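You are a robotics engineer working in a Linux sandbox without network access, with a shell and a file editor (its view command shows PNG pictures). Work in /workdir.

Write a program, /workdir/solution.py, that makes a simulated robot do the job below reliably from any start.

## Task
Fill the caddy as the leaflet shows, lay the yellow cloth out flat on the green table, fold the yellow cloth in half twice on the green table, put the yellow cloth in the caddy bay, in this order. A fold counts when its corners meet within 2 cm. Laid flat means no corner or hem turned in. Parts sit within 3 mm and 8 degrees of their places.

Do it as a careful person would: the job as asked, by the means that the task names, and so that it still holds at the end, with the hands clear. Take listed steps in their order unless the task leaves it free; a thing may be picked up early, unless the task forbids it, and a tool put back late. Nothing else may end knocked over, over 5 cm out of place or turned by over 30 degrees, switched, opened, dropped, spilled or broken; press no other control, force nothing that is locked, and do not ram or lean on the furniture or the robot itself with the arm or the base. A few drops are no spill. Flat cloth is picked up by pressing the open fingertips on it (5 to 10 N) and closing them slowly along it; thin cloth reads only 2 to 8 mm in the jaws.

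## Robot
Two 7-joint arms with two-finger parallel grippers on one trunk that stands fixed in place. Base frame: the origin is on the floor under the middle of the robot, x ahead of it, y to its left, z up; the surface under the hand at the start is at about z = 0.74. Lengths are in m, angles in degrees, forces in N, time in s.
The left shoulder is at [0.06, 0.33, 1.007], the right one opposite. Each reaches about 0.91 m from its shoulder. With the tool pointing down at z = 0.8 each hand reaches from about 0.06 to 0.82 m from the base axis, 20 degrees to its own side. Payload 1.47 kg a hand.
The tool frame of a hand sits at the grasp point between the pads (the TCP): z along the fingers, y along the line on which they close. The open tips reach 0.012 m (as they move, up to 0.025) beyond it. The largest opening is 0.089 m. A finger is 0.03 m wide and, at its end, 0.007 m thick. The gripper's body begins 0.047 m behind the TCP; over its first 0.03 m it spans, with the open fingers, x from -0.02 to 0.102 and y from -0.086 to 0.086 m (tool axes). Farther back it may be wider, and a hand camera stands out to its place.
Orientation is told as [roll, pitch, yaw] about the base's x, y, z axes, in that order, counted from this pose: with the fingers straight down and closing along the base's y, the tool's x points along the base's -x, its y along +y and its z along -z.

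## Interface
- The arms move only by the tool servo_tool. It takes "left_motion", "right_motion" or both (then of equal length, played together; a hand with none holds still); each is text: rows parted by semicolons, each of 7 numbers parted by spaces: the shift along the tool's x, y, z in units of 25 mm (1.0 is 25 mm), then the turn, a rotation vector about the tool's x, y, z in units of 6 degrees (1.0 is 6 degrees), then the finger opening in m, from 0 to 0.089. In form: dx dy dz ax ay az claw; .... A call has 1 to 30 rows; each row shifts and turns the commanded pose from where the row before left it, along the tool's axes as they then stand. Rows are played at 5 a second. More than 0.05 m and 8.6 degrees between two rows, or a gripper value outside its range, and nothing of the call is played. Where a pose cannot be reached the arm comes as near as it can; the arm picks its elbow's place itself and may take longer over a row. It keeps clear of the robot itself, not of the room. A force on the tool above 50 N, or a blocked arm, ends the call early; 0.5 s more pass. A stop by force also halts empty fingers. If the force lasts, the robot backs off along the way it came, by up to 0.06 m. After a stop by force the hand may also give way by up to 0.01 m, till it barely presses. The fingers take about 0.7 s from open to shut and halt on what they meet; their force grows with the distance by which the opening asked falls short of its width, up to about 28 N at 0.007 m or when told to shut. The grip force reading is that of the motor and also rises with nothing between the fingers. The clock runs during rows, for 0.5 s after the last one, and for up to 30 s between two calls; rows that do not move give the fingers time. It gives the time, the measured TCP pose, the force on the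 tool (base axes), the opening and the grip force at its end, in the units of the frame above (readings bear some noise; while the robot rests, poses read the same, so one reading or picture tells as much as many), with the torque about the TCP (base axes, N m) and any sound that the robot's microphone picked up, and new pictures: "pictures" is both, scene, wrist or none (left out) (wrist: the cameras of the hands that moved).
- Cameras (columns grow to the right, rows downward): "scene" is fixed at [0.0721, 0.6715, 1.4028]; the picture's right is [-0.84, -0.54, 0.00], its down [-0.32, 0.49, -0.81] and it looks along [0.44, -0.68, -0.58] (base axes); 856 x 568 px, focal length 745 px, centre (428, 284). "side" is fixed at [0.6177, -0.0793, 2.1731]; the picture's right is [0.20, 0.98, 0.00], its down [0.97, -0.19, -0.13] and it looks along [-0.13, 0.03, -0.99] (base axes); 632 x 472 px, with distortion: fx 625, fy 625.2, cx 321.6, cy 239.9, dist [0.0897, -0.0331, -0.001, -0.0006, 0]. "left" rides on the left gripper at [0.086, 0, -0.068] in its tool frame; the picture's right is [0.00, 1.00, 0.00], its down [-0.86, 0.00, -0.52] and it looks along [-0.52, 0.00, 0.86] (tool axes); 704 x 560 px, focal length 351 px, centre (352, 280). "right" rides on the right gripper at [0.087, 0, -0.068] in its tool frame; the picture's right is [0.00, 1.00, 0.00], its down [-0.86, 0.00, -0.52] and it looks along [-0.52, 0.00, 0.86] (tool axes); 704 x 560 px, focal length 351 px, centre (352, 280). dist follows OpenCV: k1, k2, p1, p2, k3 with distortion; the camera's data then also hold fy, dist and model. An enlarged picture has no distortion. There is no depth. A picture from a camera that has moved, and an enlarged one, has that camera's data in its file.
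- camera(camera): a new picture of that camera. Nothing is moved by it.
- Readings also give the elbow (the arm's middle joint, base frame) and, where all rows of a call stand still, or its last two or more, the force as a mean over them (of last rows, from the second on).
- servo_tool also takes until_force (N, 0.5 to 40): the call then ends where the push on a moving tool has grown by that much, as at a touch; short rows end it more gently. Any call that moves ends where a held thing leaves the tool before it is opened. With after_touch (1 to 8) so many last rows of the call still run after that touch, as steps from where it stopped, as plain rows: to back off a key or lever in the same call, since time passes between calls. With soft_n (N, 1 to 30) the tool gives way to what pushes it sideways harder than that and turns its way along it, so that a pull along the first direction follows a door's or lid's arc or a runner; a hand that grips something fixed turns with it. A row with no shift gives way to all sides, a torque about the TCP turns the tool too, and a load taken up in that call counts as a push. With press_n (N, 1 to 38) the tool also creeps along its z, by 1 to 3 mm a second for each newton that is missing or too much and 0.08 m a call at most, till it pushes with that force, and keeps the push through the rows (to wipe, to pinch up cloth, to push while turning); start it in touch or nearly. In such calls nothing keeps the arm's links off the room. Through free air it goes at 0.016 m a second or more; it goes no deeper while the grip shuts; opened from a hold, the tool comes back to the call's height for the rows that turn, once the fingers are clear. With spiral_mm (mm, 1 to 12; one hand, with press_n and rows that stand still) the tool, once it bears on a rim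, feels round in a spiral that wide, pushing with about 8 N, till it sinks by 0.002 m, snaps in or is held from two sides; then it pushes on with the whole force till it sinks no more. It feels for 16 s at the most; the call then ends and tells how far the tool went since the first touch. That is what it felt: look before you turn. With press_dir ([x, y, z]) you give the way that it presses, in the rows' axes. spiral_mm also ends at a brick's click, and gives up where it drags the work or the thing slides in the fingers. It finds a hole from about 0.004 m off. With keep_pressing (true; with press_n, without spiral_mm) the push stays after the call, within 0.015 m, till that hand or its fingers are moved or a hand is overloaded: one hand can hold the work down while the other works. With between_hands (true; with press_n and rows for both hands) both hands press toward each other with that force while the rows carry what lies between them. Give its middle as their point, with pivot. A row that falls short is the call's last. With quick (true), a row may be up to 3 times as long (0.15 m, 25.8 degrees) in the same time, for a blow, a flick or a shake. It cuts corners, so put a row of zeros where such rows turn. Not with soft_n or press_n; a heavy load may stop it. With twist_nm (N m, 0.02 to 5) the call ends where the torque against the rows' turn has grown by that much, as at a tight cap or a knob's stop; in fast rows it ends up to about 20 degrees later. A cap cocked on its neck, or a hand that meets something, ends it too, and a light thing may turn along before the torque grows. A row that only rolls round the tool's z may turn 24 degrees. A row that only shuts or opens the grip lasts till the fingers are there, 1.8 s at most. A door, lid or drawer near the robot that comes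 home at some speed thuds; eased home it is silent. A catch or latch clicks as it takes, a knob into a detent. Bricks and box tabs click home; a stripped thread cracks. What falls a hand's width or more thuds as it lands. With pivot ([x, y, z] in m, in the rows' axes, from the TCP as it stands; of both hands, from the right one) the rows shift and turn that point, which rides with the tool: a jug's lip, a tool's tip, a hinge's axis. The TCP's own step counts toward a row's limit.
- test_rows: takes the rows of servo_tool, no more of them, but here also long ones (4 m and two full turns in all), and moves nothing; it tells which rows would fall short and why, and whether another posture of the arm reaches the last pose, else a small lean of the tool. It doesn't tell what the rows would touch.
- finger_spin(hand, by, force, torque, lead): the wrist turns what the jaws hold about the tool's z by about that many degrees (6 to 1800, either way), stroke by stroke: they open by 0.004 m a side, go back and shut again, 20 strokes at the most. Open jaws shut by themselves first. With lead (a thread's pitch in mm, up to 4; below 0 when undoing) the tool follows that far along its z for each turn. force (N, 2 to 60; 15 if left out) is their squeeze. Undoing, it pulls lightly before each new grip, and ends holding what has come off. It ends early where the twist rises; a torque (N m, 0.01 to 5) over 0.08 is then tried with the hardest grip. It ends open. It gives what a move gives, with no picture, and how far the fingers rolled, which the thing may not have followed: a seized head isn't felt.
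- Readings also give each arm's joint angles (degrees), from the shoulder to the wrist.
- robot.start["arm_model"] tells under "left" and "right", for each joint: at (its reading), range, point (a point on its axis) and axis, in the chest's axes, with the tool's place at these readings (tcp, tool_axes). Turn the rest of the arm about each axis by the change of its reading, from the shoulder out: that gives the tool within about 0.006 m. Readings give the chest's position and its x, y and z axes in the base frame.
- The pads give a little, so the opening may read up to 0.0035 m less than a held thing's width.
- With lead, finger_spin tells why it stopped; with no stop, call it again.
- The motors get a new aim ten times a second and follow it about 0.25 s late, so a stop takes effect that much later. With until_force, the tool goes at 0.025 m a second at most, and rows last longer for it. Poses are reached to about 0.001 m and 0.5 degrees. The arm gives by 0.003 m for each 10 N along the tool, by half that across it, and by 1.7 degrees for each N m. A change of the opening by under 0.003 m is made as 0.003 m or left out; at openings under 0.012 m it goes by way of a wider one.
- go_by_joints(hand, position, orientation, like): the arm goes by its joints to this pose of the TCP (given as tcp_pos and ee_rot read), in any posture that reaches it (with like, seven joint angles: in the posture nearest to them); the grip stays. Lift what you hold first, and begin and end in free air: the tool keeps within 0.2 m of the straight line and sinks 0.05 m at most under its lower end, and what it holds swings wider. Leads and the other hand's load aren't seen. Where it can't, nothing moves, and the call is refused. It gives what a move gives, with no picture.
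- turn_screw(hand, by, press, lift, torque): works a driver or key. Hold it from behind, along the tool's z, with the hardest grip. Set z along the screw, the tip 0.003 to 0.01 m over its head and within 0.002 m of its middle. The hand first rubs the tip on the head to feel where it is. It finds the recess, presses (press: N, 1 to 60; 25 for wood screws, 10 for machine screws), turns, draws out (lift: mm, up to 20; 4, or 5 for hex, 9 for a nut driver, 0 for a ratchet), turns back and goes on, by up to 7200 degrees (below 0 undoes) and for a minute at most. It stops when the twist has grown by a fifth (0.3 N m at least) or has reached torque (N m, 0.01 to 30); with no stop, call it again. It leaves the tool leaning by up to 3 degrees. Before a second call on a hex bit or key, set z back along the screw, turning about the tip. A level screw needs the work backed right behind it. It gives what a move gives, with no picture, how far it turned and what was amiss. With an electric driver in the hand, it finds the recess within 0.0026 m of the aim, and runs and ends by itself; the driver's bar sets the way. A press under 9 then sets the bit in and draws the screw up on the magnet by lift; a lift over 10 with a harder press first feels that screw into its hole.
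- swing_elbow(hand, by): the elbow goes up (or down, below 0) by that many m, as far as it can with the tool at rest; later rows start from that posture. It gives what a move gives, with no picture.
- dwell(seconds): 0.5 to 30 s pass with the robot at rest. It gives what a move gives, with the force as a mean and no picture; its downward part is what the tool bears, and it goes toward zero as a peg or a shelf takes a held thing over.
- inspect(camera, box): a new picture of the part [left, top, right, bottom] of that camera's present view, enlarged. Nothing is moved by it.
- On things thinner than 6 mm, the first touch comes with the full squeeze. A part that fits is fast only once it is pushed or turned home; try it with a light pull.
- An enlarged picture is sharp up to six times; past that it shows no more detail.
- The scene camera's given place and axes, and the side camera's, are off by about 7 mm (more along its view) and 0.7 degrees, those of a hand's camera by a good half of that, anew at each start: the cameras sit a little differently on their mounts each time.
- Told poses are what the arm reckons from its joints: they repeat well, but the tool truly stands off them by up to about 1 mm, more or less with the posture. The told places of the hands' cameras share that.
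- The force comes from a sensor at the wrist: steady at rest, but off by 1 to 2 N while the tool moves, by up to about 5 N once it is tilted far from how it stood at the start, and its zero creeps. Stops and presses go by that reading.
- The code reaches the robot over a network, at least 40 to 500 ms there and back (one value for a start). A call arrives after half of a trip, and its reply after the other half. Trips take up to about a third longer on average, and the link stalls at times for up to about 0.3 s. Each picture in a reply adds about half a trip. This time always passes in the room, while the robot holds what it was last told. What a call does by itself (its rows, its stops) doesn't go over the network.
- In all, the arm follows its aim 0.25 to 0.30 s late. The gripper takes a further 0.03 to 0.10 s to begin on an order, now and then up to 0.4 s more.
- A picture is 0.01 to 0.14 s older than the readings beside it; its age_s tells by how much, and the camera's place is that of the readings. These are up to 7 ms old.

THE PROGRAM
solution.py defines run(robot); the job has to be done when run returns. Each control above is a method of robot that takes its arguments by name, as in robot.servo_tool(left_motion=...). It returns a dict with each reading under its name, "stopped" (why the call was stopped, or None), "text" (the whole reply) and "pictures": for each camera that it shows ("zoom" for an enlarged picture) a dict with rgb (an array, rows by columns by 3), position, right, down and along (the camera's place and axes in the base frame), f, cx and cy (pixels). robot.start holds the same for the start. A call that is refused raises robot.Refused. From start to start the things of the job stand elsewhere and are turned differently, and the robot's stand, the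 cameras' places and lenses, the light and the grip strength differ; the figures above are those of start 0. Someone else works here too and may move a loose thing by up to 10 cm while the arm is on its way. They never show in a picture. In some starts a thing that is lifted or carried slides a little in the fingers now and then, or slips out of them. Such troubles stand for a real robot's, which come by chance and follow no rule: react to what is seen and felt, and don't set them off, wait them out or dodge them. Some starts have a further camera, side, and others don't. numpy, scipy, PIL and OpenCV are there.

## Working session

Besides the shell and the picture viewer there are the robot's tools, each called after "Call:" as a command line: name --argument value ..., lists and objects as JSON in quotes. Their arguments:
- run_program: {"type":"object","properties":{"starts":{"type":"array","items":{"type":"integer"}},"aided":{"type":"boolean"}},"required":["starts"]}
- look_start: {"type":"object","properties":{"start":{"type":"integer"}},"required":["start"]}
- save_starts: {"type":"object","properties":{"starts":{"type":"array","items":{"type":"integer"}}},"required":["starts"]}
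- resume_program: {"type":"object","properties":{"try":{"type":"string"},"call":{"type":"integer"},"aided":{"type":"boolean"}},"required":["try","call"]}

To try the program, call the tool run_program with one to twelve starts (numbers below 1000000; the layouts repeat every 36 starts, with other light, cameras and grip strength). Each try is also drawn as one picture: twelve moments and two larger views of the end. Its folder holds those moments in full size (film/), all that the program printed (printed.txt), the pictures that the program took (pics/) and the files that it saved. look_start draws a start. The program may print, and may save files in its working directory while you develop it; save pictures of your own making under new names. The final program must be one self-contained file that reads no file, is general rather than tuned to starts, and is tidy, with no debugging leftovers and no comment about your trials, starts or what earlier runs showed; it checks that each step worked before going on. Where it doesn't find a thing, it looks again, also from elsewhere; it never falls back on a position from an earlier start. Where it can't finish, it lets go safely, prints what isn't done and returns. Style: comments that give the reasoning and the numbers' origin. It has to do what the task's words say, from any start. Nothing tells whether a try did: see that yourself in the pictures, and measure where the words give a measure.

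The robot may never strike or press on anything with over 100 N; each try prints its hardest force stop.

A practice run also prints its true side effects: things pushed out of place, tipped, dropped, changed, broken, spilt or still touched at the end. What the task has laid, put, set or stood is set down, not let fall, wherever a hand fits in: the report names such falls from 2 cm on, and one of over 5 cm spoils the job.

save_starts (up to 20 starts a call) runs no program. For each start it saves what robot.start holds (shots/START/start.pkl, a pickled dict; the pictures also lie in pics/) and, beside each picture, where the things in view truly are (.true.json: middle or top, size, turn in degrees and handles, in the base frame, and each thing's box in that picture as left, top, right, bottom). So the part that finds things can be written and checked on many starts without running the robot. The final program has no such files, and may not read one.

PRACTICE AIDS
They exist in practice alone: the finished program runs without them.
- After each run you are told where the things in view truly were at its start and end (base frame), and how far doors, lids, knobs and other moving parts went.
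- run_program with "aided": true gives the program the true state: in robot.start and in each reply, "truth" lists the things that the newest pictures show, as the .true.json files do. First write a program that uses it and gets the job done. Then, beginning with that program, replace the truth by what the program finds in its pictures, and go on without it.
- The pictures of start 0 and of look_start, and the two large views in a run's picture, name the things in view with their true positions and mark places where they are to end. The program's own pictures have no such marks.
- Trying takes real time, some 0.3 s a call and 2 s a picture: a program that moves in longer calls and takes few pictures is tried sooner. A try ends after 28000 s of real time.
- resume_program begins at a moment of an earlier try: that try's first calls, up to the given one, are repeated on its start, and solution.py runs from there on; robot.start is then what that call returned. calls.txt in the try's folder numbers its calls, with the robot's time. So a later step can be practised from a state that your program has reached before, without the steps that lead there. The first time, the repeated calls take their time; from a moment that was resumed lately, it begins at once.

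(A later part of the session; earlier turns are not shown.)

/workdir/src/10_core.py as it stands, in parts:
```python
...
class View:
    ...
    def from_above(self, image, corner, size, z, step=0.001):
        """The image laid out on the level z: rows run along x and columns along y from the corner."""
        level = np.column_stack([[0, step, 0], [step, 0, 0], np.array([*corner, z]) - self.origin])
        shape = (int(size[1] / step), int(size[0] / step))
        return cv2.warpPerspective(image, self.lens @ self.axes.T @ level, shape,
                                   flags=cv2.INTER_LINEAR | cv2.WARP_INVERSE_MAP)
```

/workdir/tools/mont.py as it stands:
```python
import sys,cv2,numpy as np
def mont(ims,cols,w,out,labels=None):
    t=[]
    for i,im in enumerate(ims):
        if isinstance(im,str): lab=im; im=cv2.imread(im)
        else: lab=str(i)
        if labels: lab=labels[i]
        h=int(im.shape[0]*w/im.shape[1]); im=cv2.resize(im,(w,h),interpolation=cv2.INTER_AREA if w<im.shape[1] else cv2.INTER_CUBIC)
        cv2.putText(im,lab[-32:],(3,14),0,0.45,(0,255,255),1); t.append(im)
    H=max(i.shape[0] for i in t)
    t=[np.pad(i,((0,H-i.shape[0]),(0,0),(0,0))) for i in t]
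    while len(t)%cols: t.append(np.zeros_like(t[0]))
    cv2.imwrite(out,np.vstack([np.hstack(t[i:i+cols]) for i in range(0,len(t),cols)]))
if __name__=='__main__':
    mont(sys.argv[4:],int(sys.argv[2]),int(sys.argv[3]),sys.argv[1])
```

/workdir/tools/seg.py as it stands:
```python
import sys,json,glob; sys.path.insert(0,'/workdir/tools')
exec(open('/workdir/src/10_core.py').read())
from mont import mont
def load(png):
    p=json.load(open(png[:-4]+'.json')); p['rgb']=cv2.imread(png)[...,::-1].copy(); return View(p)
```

Call:
run_program --starts '[0,6,10,11,12,13,17,19]' --aided true

```text
start 0: the program ran to its end; ended at 150 s after 60 calls; force stops 0; side effects: shine cloth is still touched; picture: runs/006_start0/film.png
truly, at the start (base frame, m): black cream jar middle [0.624, -0.269, 0.765], turned 148.0 degrees; brown cream jar middle [0.366, -0.242, 0.765], turned 126.0 degrees; red cream jar middle [0.53, -0.237, 0.765], turned -140.0 degrees; round dauber middle [0.543, -0.324, 0.775], turned -176.0 degrees; small cleaner bottle middle [0.306, -0.398, 0.796], turned -63.0 degrees; proofing spray can middle [0.452, -0.28, 0.801], turned -170.0 degrees; suede rubber pack middle [0.471, -0.421, 0.77], turned 37.0 degrees; lace pack middle [0.381, -0.323, 0.776], turned -64.0 degrees; yellow cloth middle [0.435, 0.275, 0.761], its own corners [[0.502, 0.338, 0.75], [0.496, 0.23, 0.741], [0.489, 0.199, 0.741], [0.344, 0.357, 0.741]], 23% lying open; green table top [0.62, 0.08, 0.74], turned -90.0 degrees; caddy bay top [0.422, -0.06, 0.746], turned -90.0 degrees; wooden caddy middle [0.48, -0.06, 0.758], turned -90.0 degrees
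truly, at the end (base frame, m): black cream jar middle [0.624, -0.269, 0.765], turned 148.0 degrees; brown cream jar middle [0.366, -0.242, 0.765], turned 126.0 degrees; red cream jar middle [0.53, -0.237, 0.765], turned -140.0 degrees; round dauber middle [0.543, -0.324, 0.775], turned -176.0 degrees; small cleaner bottle middle [0.306, -0.398, 0.796], turned -63.0 degrees; proofing spray can middle [0.452, -0.28, 0.801], turned -170.0 degrees; suede rubber pack middle [0.471, -0.421, 0.77], turned 37.0 degrees; lace pack middle [0.381, -0.323, 0.776], turned -64.0 degrees; yellow cloth middle [0.464, 0.277, 0.742], its own corners [[0.573, 0.124, 0.745], [0.311, 0.14, 0.741], [0.328, 0.434, 0.741], [0.573, 0.406, 0.742]], 93% lying open; green table top [0.62, 0.08, 0.74], turned -90.0 degrees; caddy bay top [0.422, -0.06, 0.746], turned -90.0 degrees; wooden caddy middle [0.48, -0.06, 0.758], turned -90.0 degrees; leaflet middle [0.82, -0.129, 0.873], turned -96.0 degrees
P [('l', 0.0027, 3.1)] P [('r', 0.0032, 3.8)] P [('l', 0.0095, 25.5)] S 0.259 0.336 open 0.69
P [('l', 0.0027, 13.5)] S 0.240 0.272 open 0.97
open 0.98
P [('l', 0.0027, 4.1), ('r', 0.0015, 27.8)] S 0.252 0.270 TROUBLE stopped in row 22 (right hand): the held thing left the tool; the commanded pose is now the measured one

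start 6: the program ran to its end; ended at 34 s after 17 calls; force stops 0; side effects: none; picture: runs/006_start6/film.png
truly, at the start (base frame, m): black cream jar middle [0.418, -0.271, 0.765], turned 148.0 degrees; brown cream jar middle [0.678, -0.32, 0.765], turned -176.0 degrees; red cream jar middle [0.332, -0.266, 0.765], turned 14.0 degrees; round dauber middle [0.433, -0.364, 0.775], turned 174.0 degrees; small cleaner bottle middle [0.49, -0.225, 0.796], turned 109.0 degrees; proofing spray can middle [0.497, -0.42, 0.801], turned 29.0 degrees; suede rubber pack middle [0.715, -0.374, 0.77], turned -177.0 degrees; lace pack middle [0.56, -0.242, 0.776], turned -108.0 degrees; yellow cloth middle [0.539, 0.249, 0.762], its own corners [[0.585, 0.314, 0.755], [0.585, 0.235, 0.742], [0.622, 0.224, 0.76], [0.417, 0.285, 0.741]], 20% lying open; green table top [0.67, 0.08, 0.74], turned -90.0 degrees; caddy bay top [0.472, -0.06, 0.746], turned -90.0 degrees; wooden caddy middle [0.53, -0.06, 0.758], turned -90.0 degrees; leaflet middle [0.848, -0.035, 0.873], turned -84.0 degrees
truly, at the end (base frame, m): black cream jar middle [0.418, -0.271, 0.765], turned 148.0 degrees; brown cream jar middle [0.678, -0.32, 0.765], turned -176.0 degrees; red cream jar middle [0.332, -0.266, 0.765], turned 14.0 degrees; round dauber middle [0.433, -0.364, 0.775], turned 174.0 degrees; small cleaner bottle middle [0.49, -0.225, 0.796], turned 109.0 degrees; proofing spray can middle [0.497, -0.42, 0.801], turned 29.0 degrees; suede rubber pack middle [0.715, -0.374, 0.77], turned -177.0 degrees; lace pack middle [0.56, -0.242, 0.776], turned -108.0 degrees; yellow cloth middle [0.459, 0.387, 0.751], its own corners [[0.397, 0.321, 0.741], [0.434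, 0.226, 0.741], [0.448, 0.421, 0.741], [0.516, 0.516, 0.759]], 39% lying open; green table top [0.67, 0.08, 0.74], turned -90.0 degrees; caddy bay top [0.472, -0.06, 0.746], turned -90.0 degrees; wooden caddy middle [0.53, -0.06, 0.758], turned -90.0 degrees
P [('l', 0.0021, 28.0)] P [('r', 0.0, 23.2)] TROUBLE lost

start 10: the program ran to its end; ended at 116 s after 56 calls; force stops 2, the hardest at 69 N; side effects: none; picture: runs/006_start10/film.png
truly, at the start (base frame, m): black cream jar middle [0.67, -0.421, 0.765], turned 136.0 degrees; brown cream jar middle [0.455, -0.289, 0.765], turned 56.0 degrees; red cream jar middle [0.367, -0.279, 0.765], turned -143.0 degrees; round dauber middle [0.576, -0.37, 0.775], turned -34.0 degrees; small cleaner bottle middle [0.685, -0.349, 0.796], turned 38.0 degrees; proofing spray can middle [0.499, -0.412, 0.801], turned -108.0 degrees; suede rubber pack middle [0.624, -0.289, 0.77], turned -96.0 degrees; lace pack middle [0.443, -0.351, 0.776], turned -164.0 degrees; yellow cloth middle [0.523, 0.193, 0.76], its own corners [[0.569, 0.258, 0.755], [0.576, 0.184, 0.742], [0.587, 0.166, 0.748], [0.406, 0.228, 0.741]], 21% lying open; green table top [0.67, 0.03, 0.74], turned -90.0 degrees; caddy bay top [0.472, -0.11, 0.746], turned -90.0 degrees; wooden caddy middle [0.53, -0.11, 0.758], turned -90.0 degrees
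truly, at the end (base frame, m): black cream jar middle [0.67, -0.421, 0.765], turned 136.0 degrees; brown cream jar middle [0.455, -0.289, 0.765], turned 56.0 degrees; red cream jar middle [0.367, -0.279, 0.765], turned -143.0 degrees; round dauber middle [0.576, -0.37, 0.775], turned -34.0 degrees; small cleaner bottle middle [0.685, -0.349, 0.796], turned 38.0 degrees; proofing spray can middle [0.499, -0.412, 0.801], turned -108.0 degrees; suede rubber pack middle [0.624, -0.289, 0.77], turned -96.0 degrees; lace pack middle [0.443, -0.351, 0.776], turned -164.0 degrees; yellow cloth middle [0.591, 0.16, 0.751], its own corners [[0.634, 0.054, 0.779], [0.544, 0.09, 0.748], [0.649, 0.248, 0.777], [0.473, 0.121, 0.741]], 32% lying open; green table top [0.67, 0.03, 0.74], turned -90.0 degrees; caddy bay top [0.472, -0.11, 0.746], turned -90.0 degrees; wooden caddy middle [0.53, -0.11, 0.758], turned -90.0 degrees; leaflet middle [0.804, -0.041, 0.873], turned -89.0 degrees
P [('l', 0.0022, 27.5)] P [('r', 0.003, 27.8)] P [('l', 0.0022, 28.1)] S 0.124 0.190 open 0.27
P [('l', 0.0019, 27.6)] S 0.201 0.197 open 0.32
open 0.32
P [('l', 0.0, 21.6), ('r', 0.0, 23.0)] TROUBLE lost

start 11: the program ran to its end; ended at 40 s after 17 calls; force stops 0; side effects: none; picture: runs/006_start11/film.png
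truly, at the start (base frame, m): black cream jar middle [0.655, -0.211, 0.765], turned 166.0 degrees; brown cream jar middle [0.387, -0.234, 0.765], turned -64.0 degrees; red cream jar middle [0.515, -0.342, 0.765], turned -145.0 degrees; round dauber middle [0.773, -0.265, 0.775], turned 168.0 degrees; small cleaner bottle middle [0.468, -0.27, 0.796], turned 26.0 degrees; proofing spray can middle [0.719, -0.261, 0.801], turned 88.0 degrees; suede rubber pack middle [0.593, -0.332, 0.77], turned 177.0 degrees; lace pack middle [0.528, -0.179, 0.776], turned -88.0 degrees; yellow cloth middle [0.595, 0.303, 0.761], its own corners [[0.631, 0.383, 0.745], [0.64, 0.293, 0.742], [0.664, 0.284, 0.741], [0.468, 0.316, 0.741]], 20% lying open; green table top [0.67, 0.13, 0.74], turned -90.0 degrees; caddy bay top [0.472, -0.01, 0.746], turned -90.0 degrees; wooden caddy middle [0.53, -0.01, 0.758], turned -90.0 degrees
truly, at the end (base frame, m): black cream jar middle [0.655, -0.211, 0.765], turned 166.0 degrees; brown cream jar middle [0.387, -0.234, 0.765], turned -64.0 degrees; red cream jar middle [0.515, -0.342, 0.765], turned -145.0 degrees; round dauber middle [0.773, -0.265, 0.775], turned 168.0 degrees; small cleaner bottle middle [0.468, -0.27, 0.796], turned 26.0 degrees; proofing spray can middle [0.719, -0.261, 0.801], turned 88.0 degrees; suede rubber pack middle [0.593, -0.332, 0.77], turned 177.0 degrees; lace pack middle [0.528, -0.179, 0.776], turned -88.0 degrees; yellow cloth middle [0.428, 0.428, 0.751], its own corners [[0.487, 0.325, 0.741], [0.394, 0.319, 0.741], [0.412, 0.459, 0.741], [0.495, 0.588, 0.755]], 41% lying open; green table top [0.67, 0.13, 0.74], turned -90.0 degrees; caddy bay top [0.472, -0.01, 0.746], turned -90.0 degrees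; wooden caddy middle [0.53, -0.01, 0.758], turned -90.0 degrees
P [('l', 0.0029, 10.0)] P [('r', 0.0, 20.4)] TROUBLE lost

start 12: the program ran to its end; ended at 40 s after 18 calls; force stops 0; side effects: none; picture: runs/006_start12/film.png
truly, at the start (base frame, m): black cream jar middle [0.804, -0.425, 0.765], turned 168.0 degrees; brown cream jar middle [0.54, -0.301, 0.765], turned 88.0 degrees; red cream jar middle [0.636, -0.335, 0.765], turned 30.0 degrees; round dauber middle [0.474, -0.336, 0.775], turned -173.0 degrees; small cleaner bottle middle [0.404, -0.414, 0.796], turned -71.0 degrees; proofing spray can middle [0.554, -0.459, 0.801], turned -133.0 degrees; suede rubber pack middle [0.461, -0.446, 0.77], turned 75.0 degrees; lace pack middle [0.703, -0.271, 0.776], turned 176.0 degrees; yellow cloth middle [0.628, 0.207, 0.759], its own corners [[0.697, 0.29, 0.748], [0.675, 0.187, 0.741], [0.687, 0.128, 0.742], [0.52, 0.276, 0.741]], 27% lying open; green table top [0.67, 0.03, 0.74], turned -90.0 degrees; caddy bay top [0.472, -0.11, 0.746], turned -90.0 degrees; wooden caddy middle [0.53, -0.11, 0.758], turned -90.0 degrees
truly, at the end (base frame, m): black cream jar middle [0.804, -0.425, 0.765], turned 168.0 degrees; brown cream jar middle [0.54, -0.301, 0.765], turned 88.0 degrees; red cream jar middle [0.636, -0.335, 0.765], turned 30.0 degrees; round dauber middle [0.474, -0.336, 0.775], turned -173.0 degrees; small cleaner bottle middle [0.404, -0.414, 0.796], turned -71.0 degrees; proofing spray can middle [0.554, -0.459, 0.801], turned -133.0 degrees; suede rubber pack middle [0.461, -0.446, 0.77], turned 75.0 degrees; lace pack middle [0.703, -0.271, 0.776], turned 176.0 degrees; yellow cloth middle [0.475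, 0.337, 0.752], its own corners [[0.386, 0.278, 0.744], [0.462, 0.188, 0.741], [0.498, 0.388, 0.741], [0.473, 0.501, 0.754]], 43% lying open; green table top [0.67, 0.03, 0.74], turned -90.0 degrees; caddy bay top [0.472, -0.11, 0.746], turned -90.0 degrees; wooden caddy middle [0.53, -0.11, 0.758], turned -90.0 degrees
P [('l', 0.0028, 28.0)] P [('r', 0.0, 20.9)] TROUBLE lost

start 13: the program ran to its end; ended at 47 s after 21 calls; force stops 0; side effects: none; picture: runs/006_start13/film.png
truly, at the start (base frame, m): black cream jar middle [0.675, -0.354, 0.765], turned 133.0 degrees; brown cream jar middle [0.365, -0.317, 0.765], turned 121.0 degrees; red cream jar middle [0.713, -0.193, 0.765], turned 169.0 degrees; round dauber middle [0.483, -0.209, 0.775], turned 11.0 degrees; small cleaner bottle middle [0.625, -0.248, 0.796], turned 87.0 degrees; proofing spray can middle [0.54, -0.204, 0.801], turned -109.0 degrees; suede rubber pack middle [0.712, -0.272, 0.77], turned 139.0 degrees; lace pack middle [0.447, -0.347, 0.776], turned -95.0 degrees; yellow cloth middle [0.587, 0.274, 0.761], its own corners [[0.629, 0.354, 0.746], [0.631, 0.264, 0.741], [0.659, 0.259, 0.742], [0.457, 0.281, 0.741]], 20% lying open; green table top [0.67, 0.13, 0.74], turned -90.0 degrees; caddy bay top [0.472, -0.01, 0.746], turned -90.0 degrees; wooden caddy middle [0.53, -0.01, 0.758], turned -90.0 degrees
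truly, at the end (base frame, m): black cream jar middle [0.675, -0.354, 0.765], turned 133.0 degrees; brown cream jar middle [0.365, -0.317, 0.765], turned 121.0 degrees; red cream jar middle [0.713, -0.193, 0.765], turned 169.0 degrees; round dauber middle [0.483, -0.209, 0.775], turned 11.0 degrees; small cleaner bottle middle [0.625, -0.248, 0.796], turned 87.0 degrees; proofing spray can middle [0.54, -0.204, 0.801], turned -109.0 degrees; suede rubber pack middle [0.712, -0.272, 0.77], turned 139.0 degrees; lace pack middle [0.447, -0.347, 0.776], turned -95.0 degrees; yellow cloth middle [0.467, 0.431, 0.754], its own corners [[0.417, 0.319, 0.767], [0.477, 0.29, 0.741], [0.45, 0.453, 0.741], [0.491, 0.568, 0.751]], 41% lying open; green table top [0.67, 0.13, 0.74], turned -90.0 degrees; caddy bay top [0.472, -0.01, 0.746], turned -90.0 degrees; wooden caddy middle [0.53, -0.01, 0.758], turned -90.0 degrees
P [('l', 0.0032, 13.0)] P [('r', 0.0, 21.8)] TROUBLE lost

start 17: the program ran to its end; ended at 178 s after 67 calls; force stops 0; side effects: shine cloth is still touched; picture: runs/006_start17/film.png
truly, at the start (base frame, m): black cream jar middle [0.503, -0.243, 0.765], turned -11.0 degrees; brown cream jar middle [0.422, -0.291, 0.765], turned -36.0 degrees; red cream jar middle [0.591, -0.249, 0.765], turned 25.0 degrees; round dauber middle [0.486, -0.324, 0.775], turned 177.0 degrees; small cleaner bottle middle [0.637, -0.339, 0.796], turned -95.0 degrees; proofing spray can middle [0.567, -0.323, 0.801], turned 97.0 degrees; suede rubber pack middle [0.602, -0.395, 0.77], turned 178.0 degrees; lace pack middle [0.335, -0.319, 0.776], turned 158.0 degrees; yellow cloth middle [0.557, 0.289, 0.76], its own corners [[0.64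, 0.321, 0.749], [0.589, 0.251, 0.741], [0.604, 0.214, 0.764], [0.499, 0.407, 0.742]], 21% lying open; green table top [0.62, 0.08, 0.74], turned -90.0 degrees; caddy bay top [0.422, -0.06, 0.746], turned -90.0 degrees; wooden caddy middle [0.48, -0.06, 0.758], turned -90.0 degrees
truly, at the end (base frame, m): black cream jar middle [0.503, -0.243, 0.765], turned -11.0 degrees; brown cream jar middle [0.422, -0.291, 0.765], turned -36.0 degrees; red cream jar middle [0.591, -0.249, 0.765], turned 25.0 degrees; round dauber middle [0.486, -0.324, 0.775], turned 177.0 degrees; small cleaner bottle middle [0.637, -0.339, 0.796], turned -95.0 degrees; proofing spray can middle [0.567, -0.323, 0.801], turned 97.0 degrees; suede rubber pack middle [0.602, -0.395, 0.77], turned 178.0 degrees; lace pack middle [0.335, -0.319, 0.776], turned 158.0 degrees; yellow cloth middle [0.515, 0.201, 0.75], its own corners [[0.582, 0.359, 0.743], [0.557, 0.119, 0.741], [0.47, 0.121, 0.784], [0.348, 0.27, 0.75]], 53% lying open; green table top [0.62, 0.08, 0.74], turned -90.0 degrees; caddy bay top [0.422, -0.06, 0.746], turned -90.0 degrees; wooden caddy middle [0.48, -0.06, 0.758], turned -90.0 degrees; leaflet middle [0.824, -0.139, 0.873], turned -86.0 degrees
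P [('l', 0.0029, 27.9)] P [('r', 0.0083, 16.8)] P [('l', 0.0035, 3.1)] S 0.209 0.242 open 0.74
P [('l', 0.0026, 27.8)] S 0.237 0.239 open 0.54
open 0.56
P [('l', 0.0, 22.5), ('r', 0.0032, 11.1)] TROUBLE lost

start 19: the program ran to its end; ended at 40 s after 17 calls; force stops 0; side effects: none; picture: runs/006_start19/film.png
truly, at the start (base frame, m): black cream jar middle [0.434, -0.427, 0.765], turned -67.0 degrees; brown cream jar middle [0.505, -0.299, 0.765], turned 126.0 degrees; red cream jar middle [0.61, -0.289, 0.765], turned 51.0 degrees; round dauber middle [0.373, -0.336, 0.775], turned 39.0 degrees; small cleaner bottle middle [0.631, -0.221, 0.796], turned 112.0 degrees; proofing spray can middle [0.38, -0.231, 0.801], turned 133.0 degrees; suede rubber pack middle [0.433, -0.362, 0.77], turned -151.0 degrees; lace pack middle [0.53, -0.413, 0.776], turned 1.0 degrees; yellow cloth middle [0.563, 0.249, 0.761], its own corners [[0.632, 0.315, 0.744], [0.625, 0.223, 0.744], [0.624, 0.195, 0.741], [0.433, 0.258, 0.741]], 22% lying open; green table top [0.67, 0.08, 0.74], turned -90.0 degrees; caddy bay top [0.472, -0.06, 0.746], turned -90.0 degrees; wooden caddy middle [0.53, -0.06, 0.758], turned -90.0 degrees
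truly, at the end (base frame, m): black cream jar middle [0.434, -0.427, 0.765], turned -67.0 degrees; brown cream jar middle [0.505, -0.299, 0.765], turned 126.0 degrees; red cream jar middle [0.61, -0.289, 0.765], turned 51.0 degrees; round dauber middle [0.373, -0.336, 0.775], turned 39.0 degrees; small cleaner bottle middle [0.631, -0.221, 0.796], turned 112.0 degrees; proofing spray can middle [0.38, -0.231, 0.801], turned 133.0 degrees; suede rubber pack middle [0.433, -0.362, 0.77], turned -151.0 degrees; lace pack middle [0.53, -0.413, 0.776], turned 1.0 degrees; yellow cloth middle [0.457, 0.378, 0.749], its own corners [[0.545, 0.273, 0.741], [0.402, 0.276, 0.741], [0.414, 0.417, 0.741], [0.509, 0.544, 0.756]], 44% lying open; green table top [0.67, 0.08, 0.74], turned -90.0 degrees; caddy bay top [0.472, -0.06, 0.746], turned -90.0 degrees; wooden caddy middle [0.53, -0.06, 0.758], turned -90.0 degrees
P [('l', 0.0023, 27.5)] P [('r', 0.0, 20.1)] TROUBLE lost
```

```bash
cd /workdir; python3 tools/mont.py v/a.png 5 384 runs/006_start0/d*.jpg runs/006_start{6,11,12,13,19,10,17}/d02*.jpg runs/006_start10/d0[34]*.jpg runs/006_start17/d0[46]*.jpg; sed 's/commanded pose.*//' runs/006_start0/log.txt | cut -c1-215 | head -48
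```

```text
  #1 2.3 servo_  r n8 p[0.3303, -0.0801, 0.9992] r[-0.1, -0.2, -60.1] F[-0.3, -0.2, 0.0] w0.0887 g0 j7=-68
  #2 5.1 servo_  l n10 p[0.5347, 0.3748, 1.0996] r[0.0, 27.0, 44.8] F[0.0, -0.4, 0.0] w0.0887 g0 j7=-153
  #3 5.1 camera camera=left
crumple area 0.0169 truth 0.2300 [[0.502, 0.338, 0.75], [0.496, 0.23, 0.741], [0.489, 0.199, 0.741], [0.344, 0.357, 0.741]]
  #4 8.3 servo_  l n10 p[0.3582, 0.342, 0.8002] r[0.2, 0.0, 50.2] F[0.0, 0.3, 0.2] w0.0355 g0 j7=-122
  #5 9.7 servo_  l n3 p[0.3598, 0.3424, 0.7668] r[-0.3, 0.2, 49.6] F[0.2, -0.5, 0.5] w0.0355 g0 j7=-128
  #6 17.2 servo_ press_n=7 l n7 p[0.3617, 0.3418, 0.7664] r[-0.4, -0.3, 49.7] F[-1.0, -1.1, 7.3] w0.0027 g4 j7=-127
  #7 18.6 servo_  l n3 p[0.3571, 0.343, 0.7971] r[-0.1, 0.2, 49.7] F[0.3, -0.3, 0.0] w0.0027 g3 j7=-124
PINCH 0 [('left', 0.0027, 3.1)] None [[0.501, 0.338, 0.746], [0.496, 0.23, 0.741], [0.486, 0.197, 0.741], [0.36, 0.354, 0.766]]
  #8 25.4 servo_  l n30 p[0.4219, 0.3647, 0.9464] r[0.1, -0.4, 173.1] F[0.5, 0.3, 0.4] w0.0027 g4 j7=-11
  #9 27.4 servo_  l n6 p[0.4408, 0.527, 0.7754] r[0.1, -0.4, 173.2] F[0.4, 0.1, 0.6] w0.0027 g3 j7=-39
  #10 28.9 servo_  l n2 p[0.4403, 0.5268, 0.775] r[0.0, -0.3, 173.2] F[0.3, 0.5, 0.2] w0.0400 g0 j7=-39
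  #11 30.3 servo_  l n3 p[0.4396, 0.527, 0.8446] r[0.0, -0.3, 173.2] F[-0.2, 0.0, 0.0] w0.0400 g0 j7=-35
  #12 33.1 servo_  l n10 p[0.3551, 0.3125, 1.1002] r[-0.1, 27.1, 173.0] F[0.1, 0.2, 0.1] w0.0887 g0 j7=-9
  #13 33.1 camera camera=left
kite area 0.0436 truth 0.5200 [[0.434, 0.398, 0.741], [0.386, 0.189, 0.741], [0.377, 0.282, 0.757], [0.433, 0.519, 0.758]]
  #14 36.6 servo_  r n11 p[0.4009, 0.2068, 0.8007] r[0.2, 0.0, -31.2] F[0.0, -0.1, 0.0] w0.0360 g0 j7=-98
  #15 38.0 servo_  r n3 p[0.3983, 0.2074, 0.7677] r[-0.2, 0.2, -30.6] F[-0.1, -0.3, 0.2] w0.0360 g0 j7=-100
  #16 45.6 servo_ press_n=7 r n7 p[0.4, 0.2091, 0.7666] r[0.6, 0.1, -30.5] F[-0.2, -0.4, 6.6] w0.0032 g4 j7=-100
  #17 46.9 servo_  r n3 p[0.3981, 0.2054, 0.7944] r[-0.8, 0.1, -31.0] F[0.1, -0.4, -0.3] w0.0032 g4 j7=-99
PINCH 0 [('right', 0.0032, 3.8)] None [[0.434, 0.398, 0.741], [0.392, 0.199, 0.763], [0.377, 0.279, 0.759], [0.432, 0.516, 0.757]]
  #18 47.9 servo_  r n1 p[0.3986, 0.2054, 0.7755] r[-0.8, 0.1, -31.0] F[0.1, -0.2, 0.0] w0.0032 g4 j7=-99
  #19 49.7 servo_  r n4 p[0.398, 0.2044, 0.7795] r[26.6, 14.6, -27.6] F[0.2, 0.3, -0.2] w0.0032 g3 j7=-135
  #20 53.9 servo_  l n17 p[0.5047, 0.4405, 0.8003] r[-0.2, -0.1, -83.1] F[0.3, 0.0, 0.3] w0.0360 g0 j7=87
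  #21 55.3 servo_  l n3 p[0.5048, 0.4413, 0.7672] r[0.2, 0.1, -83.7] F[-0.1, 0.2, 0.3] w0.0360 g0 j7=88
  #22 58.2 servo_ press_n=7 l n7 p[0.5057, 0.4415, 0.767] r[0.4, 0.0, -83.8] F[-1.3, -0.7, 8.1] w0.0100 g26 j7=88
  #23 59.6 servo_  l n3 p[0.5041, 0.4403, 0.7964] r[-0.1, -0.1, -83.5] F[0.2, 0.2, 0.0] w0.0095 g26 j7=87
PINCH 0 [('left', 0.0095, 25.5)] None [[0.434, 0.404, 0.741], [0.392, 0.215, 0.75], [0.379, 0.282, 0.754], [0.446, 0.515, 0.758]]
  #24 63.1 servo_  l n13 p[0.3295, 0.3825, 1.0948] r[-0.3, -0.1, -89.9] F[0.4, -0.3, 0.5] w0.0100 g25 j7=72 r n13 p[0.3313, 0.1248, 1.0954] r[-0.2, 0.1, -89.8] F[0.3, 0.3, -0.1] w0.0032 g4 j7=-32
  #25 67.8 servo_ until_force=3 l n27 p[0.3298, 0.4687, 1.0954] r[0.1, 0.1, -89.8] F[0.1, -2.7, 0.1] w0.0100 g25 j7=62 STOP stopped in row 20 (left hand): the force on the tool changed by as much as was asked; the 
STRETCH 0.2589 0.3357 stopped in row 20 (left hand): the force on the tool changed by as much as was asked; the 
  #26 69.0 servo_  l n1 p[0.33, 0.4609, 1.0945] r[0.1, 0.1, -89.8] F[0.2, -1.6, 0.1] w0.0100 g25 j7=63 r n1 p[0.3302, 0.1241, 1.0943] r[0.1, -0.1, -89.8] F[0.0, 1.7, -0.4] w0.0032 g3 j7=-32
  #27 69.0 camera camera=scene
  #28 74.5 servo_  l n22 p[0.5852, 0.46, 0.7714] r[-0.1, -0.1, -90.2] F[0.2, -1.1, 0.4] w0.0100 g26 j7=79 r n22 p[0.5846, 0.1247, 0.772] r[-0.1, 0.0, -89.9] F[0.1, 0.6, 0.7] w0.0027 g3 j7=-51
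  #29 76.1 servo_  l n2 p[0.5851, 0.4604, 0.7713] r[0.0, -0.1, -90.2] F[0.4, 0.3, 0.2] w0.0400 g0 j7=79
  #30 77.5 servo_  l n3 p[0.5847, 0.4598, 0.8403] r[0.0, -0.1, -90.2] F[-0.1, 0.0, 0.0] w0.0400 g0 j7=78
  #31 80.6 servo_  l n12 p[0.4599, 0.1942, 1.1011] r[-0.1, 27.0, -90.3] F[0.0, 0.2, 0.4] w0.0887 g0 j7=121
  #32 80.6 camera camera=left
laid area 0.0587 truth 0.6900 [[0.498, 0.383, 0.741], [0.571, 0.139, 0.75], [0.356, 0.234, 0.741], [0.484, 0.478, 0.76]]
  #33 85.4 servo_  l n18 p[0.3797, 0.242, 0.7996] r[0.0, -0.3, 153.8] F[0.1, 0.2, 0.1] w0.0355 g0 j7=-11
  #34 86.8 servo_  l n3 p[0.3793, 0.2414, 0.7671] r[0.2, 0.1, 153.9] F[0.2, -0.1, -0.1] w0.0355 g0 j7=-11
  #35 94.6 servo_ press_n=7 l n7 p[0.3809, 0.2408, 0.7665] r[-0.2, 0.6, 154.1] F[-0.2, 0.4, 7.2] w0.0027 g13 j7=-10
  #36 96.0 servo_  l n3 p[0.3774, 0.242, 0.7982] r[0.3, -0.1, 153.6] F[0.3, 0.0, 0.5] w0.0027 g14 j7=-12
PINCH 0 [('left', 0.0027, 13.5)] None [[0.498, 0.384, 0.741], [0.571, 0.14, 0.75], [0.36, 0.25, 0.773], [0.464, 0.468, 0.76]]
  #37 99.1 servo_  l n12 p[0.3302, 0.3645, 1.0941] r[0.2, -0.3, 90.2] F[-0.2, 0.3, -0.3] w0.0027 g13 j7=-82 r n12 p[0.3309, 0.1247, 1.0948] r[0.1, -0.2, -90.0] F[0.7, -0.4, -0.6] w0.0027 g3 j7=-30
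  #38 102.0 servo_ until_force=3 l n30 p[0.3306, 0.4048, 1.0947] r[0.1, -0.1, 90.2] F[0.0, -2.7, 0.0] w0.0027 g13 j7=-87 STOP stopped in row 10 (left hand): the force on the tool changed by as much as was asked; the
STRETCH 0.2397 0.2718 stopped in row 10 (left hand): the force on the tool changed by as much as was asked; the 
  #39 103.0 servo_  l n1 p[0.3299, 0.3973, 1.0945] r[0.2, -0.1, 89.7] F[0.2, -0.1, 0.1] w0.0027 g13 j7=-87 r n1 p[0.3305, 0.1244, 1.0947] r[0.0, 0.1, -89.9] F[-0.1, -0.3, -0.2] w0.0015 g28 j7=-31
```

View /workdir/v/a.png

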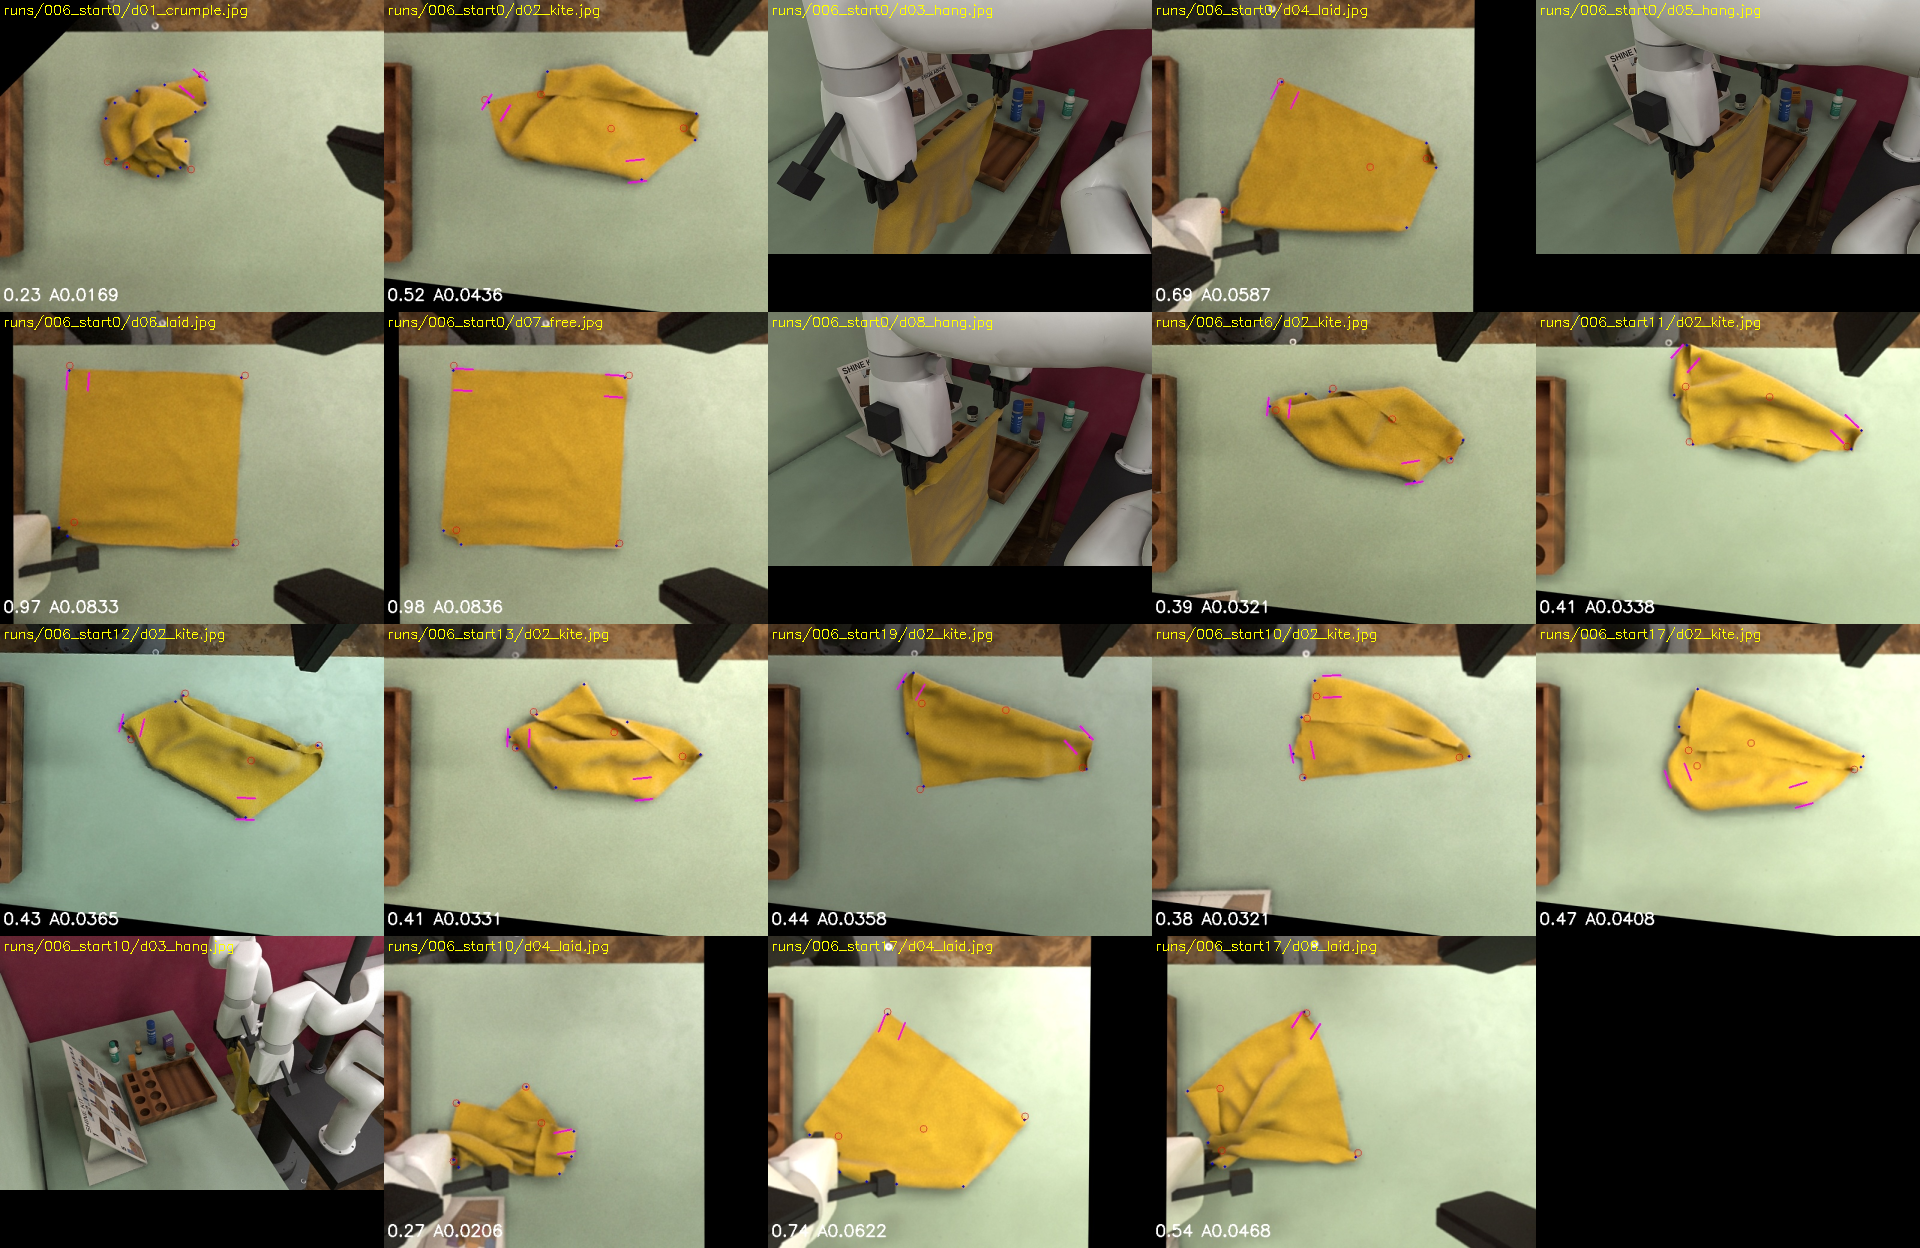

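```bash
cd /workdir; python3 - <<'E'
exec(open('/workdir/tools/seg.py').read())
ims=[]
for n in ['003_right','006_right','008_right','007_zoom']:
    v=load(f'/workdir/runs/003_start0/pics/{n}.png')
    im=v.from_above(v.rgb,(0.48+0.01,-0.06-0.135),(0.16,0.27),0.776,0.0003)
    im=np.clip(im*1.8,0,255).astype(np.uint8)[...,::-1].copy()
    for x in np.arange(0.02,0.17,0.01):
        r=int((x-0.01)/0.0003); cv2.line(im,(0,r),(12,r),(0,255,255)); cv2.putText(im,'%d'%round(x*1000),(14,r+4),0,0.35,(0,255,255))
    for y in np.arange(-0.12,0.13,0.02):
        c=int((y+0.135)/0.0003); cv2.line(im,(c,0),(c,12),(0,255,255)); cv2.putText(im,'%d'%round(y*1000),(c-8,24),0,0.35,(0,255,255))
    ims.append(im)
mont(ims,2,900,'/workdir/v/a.png')
E
```

```text
(no output)
```

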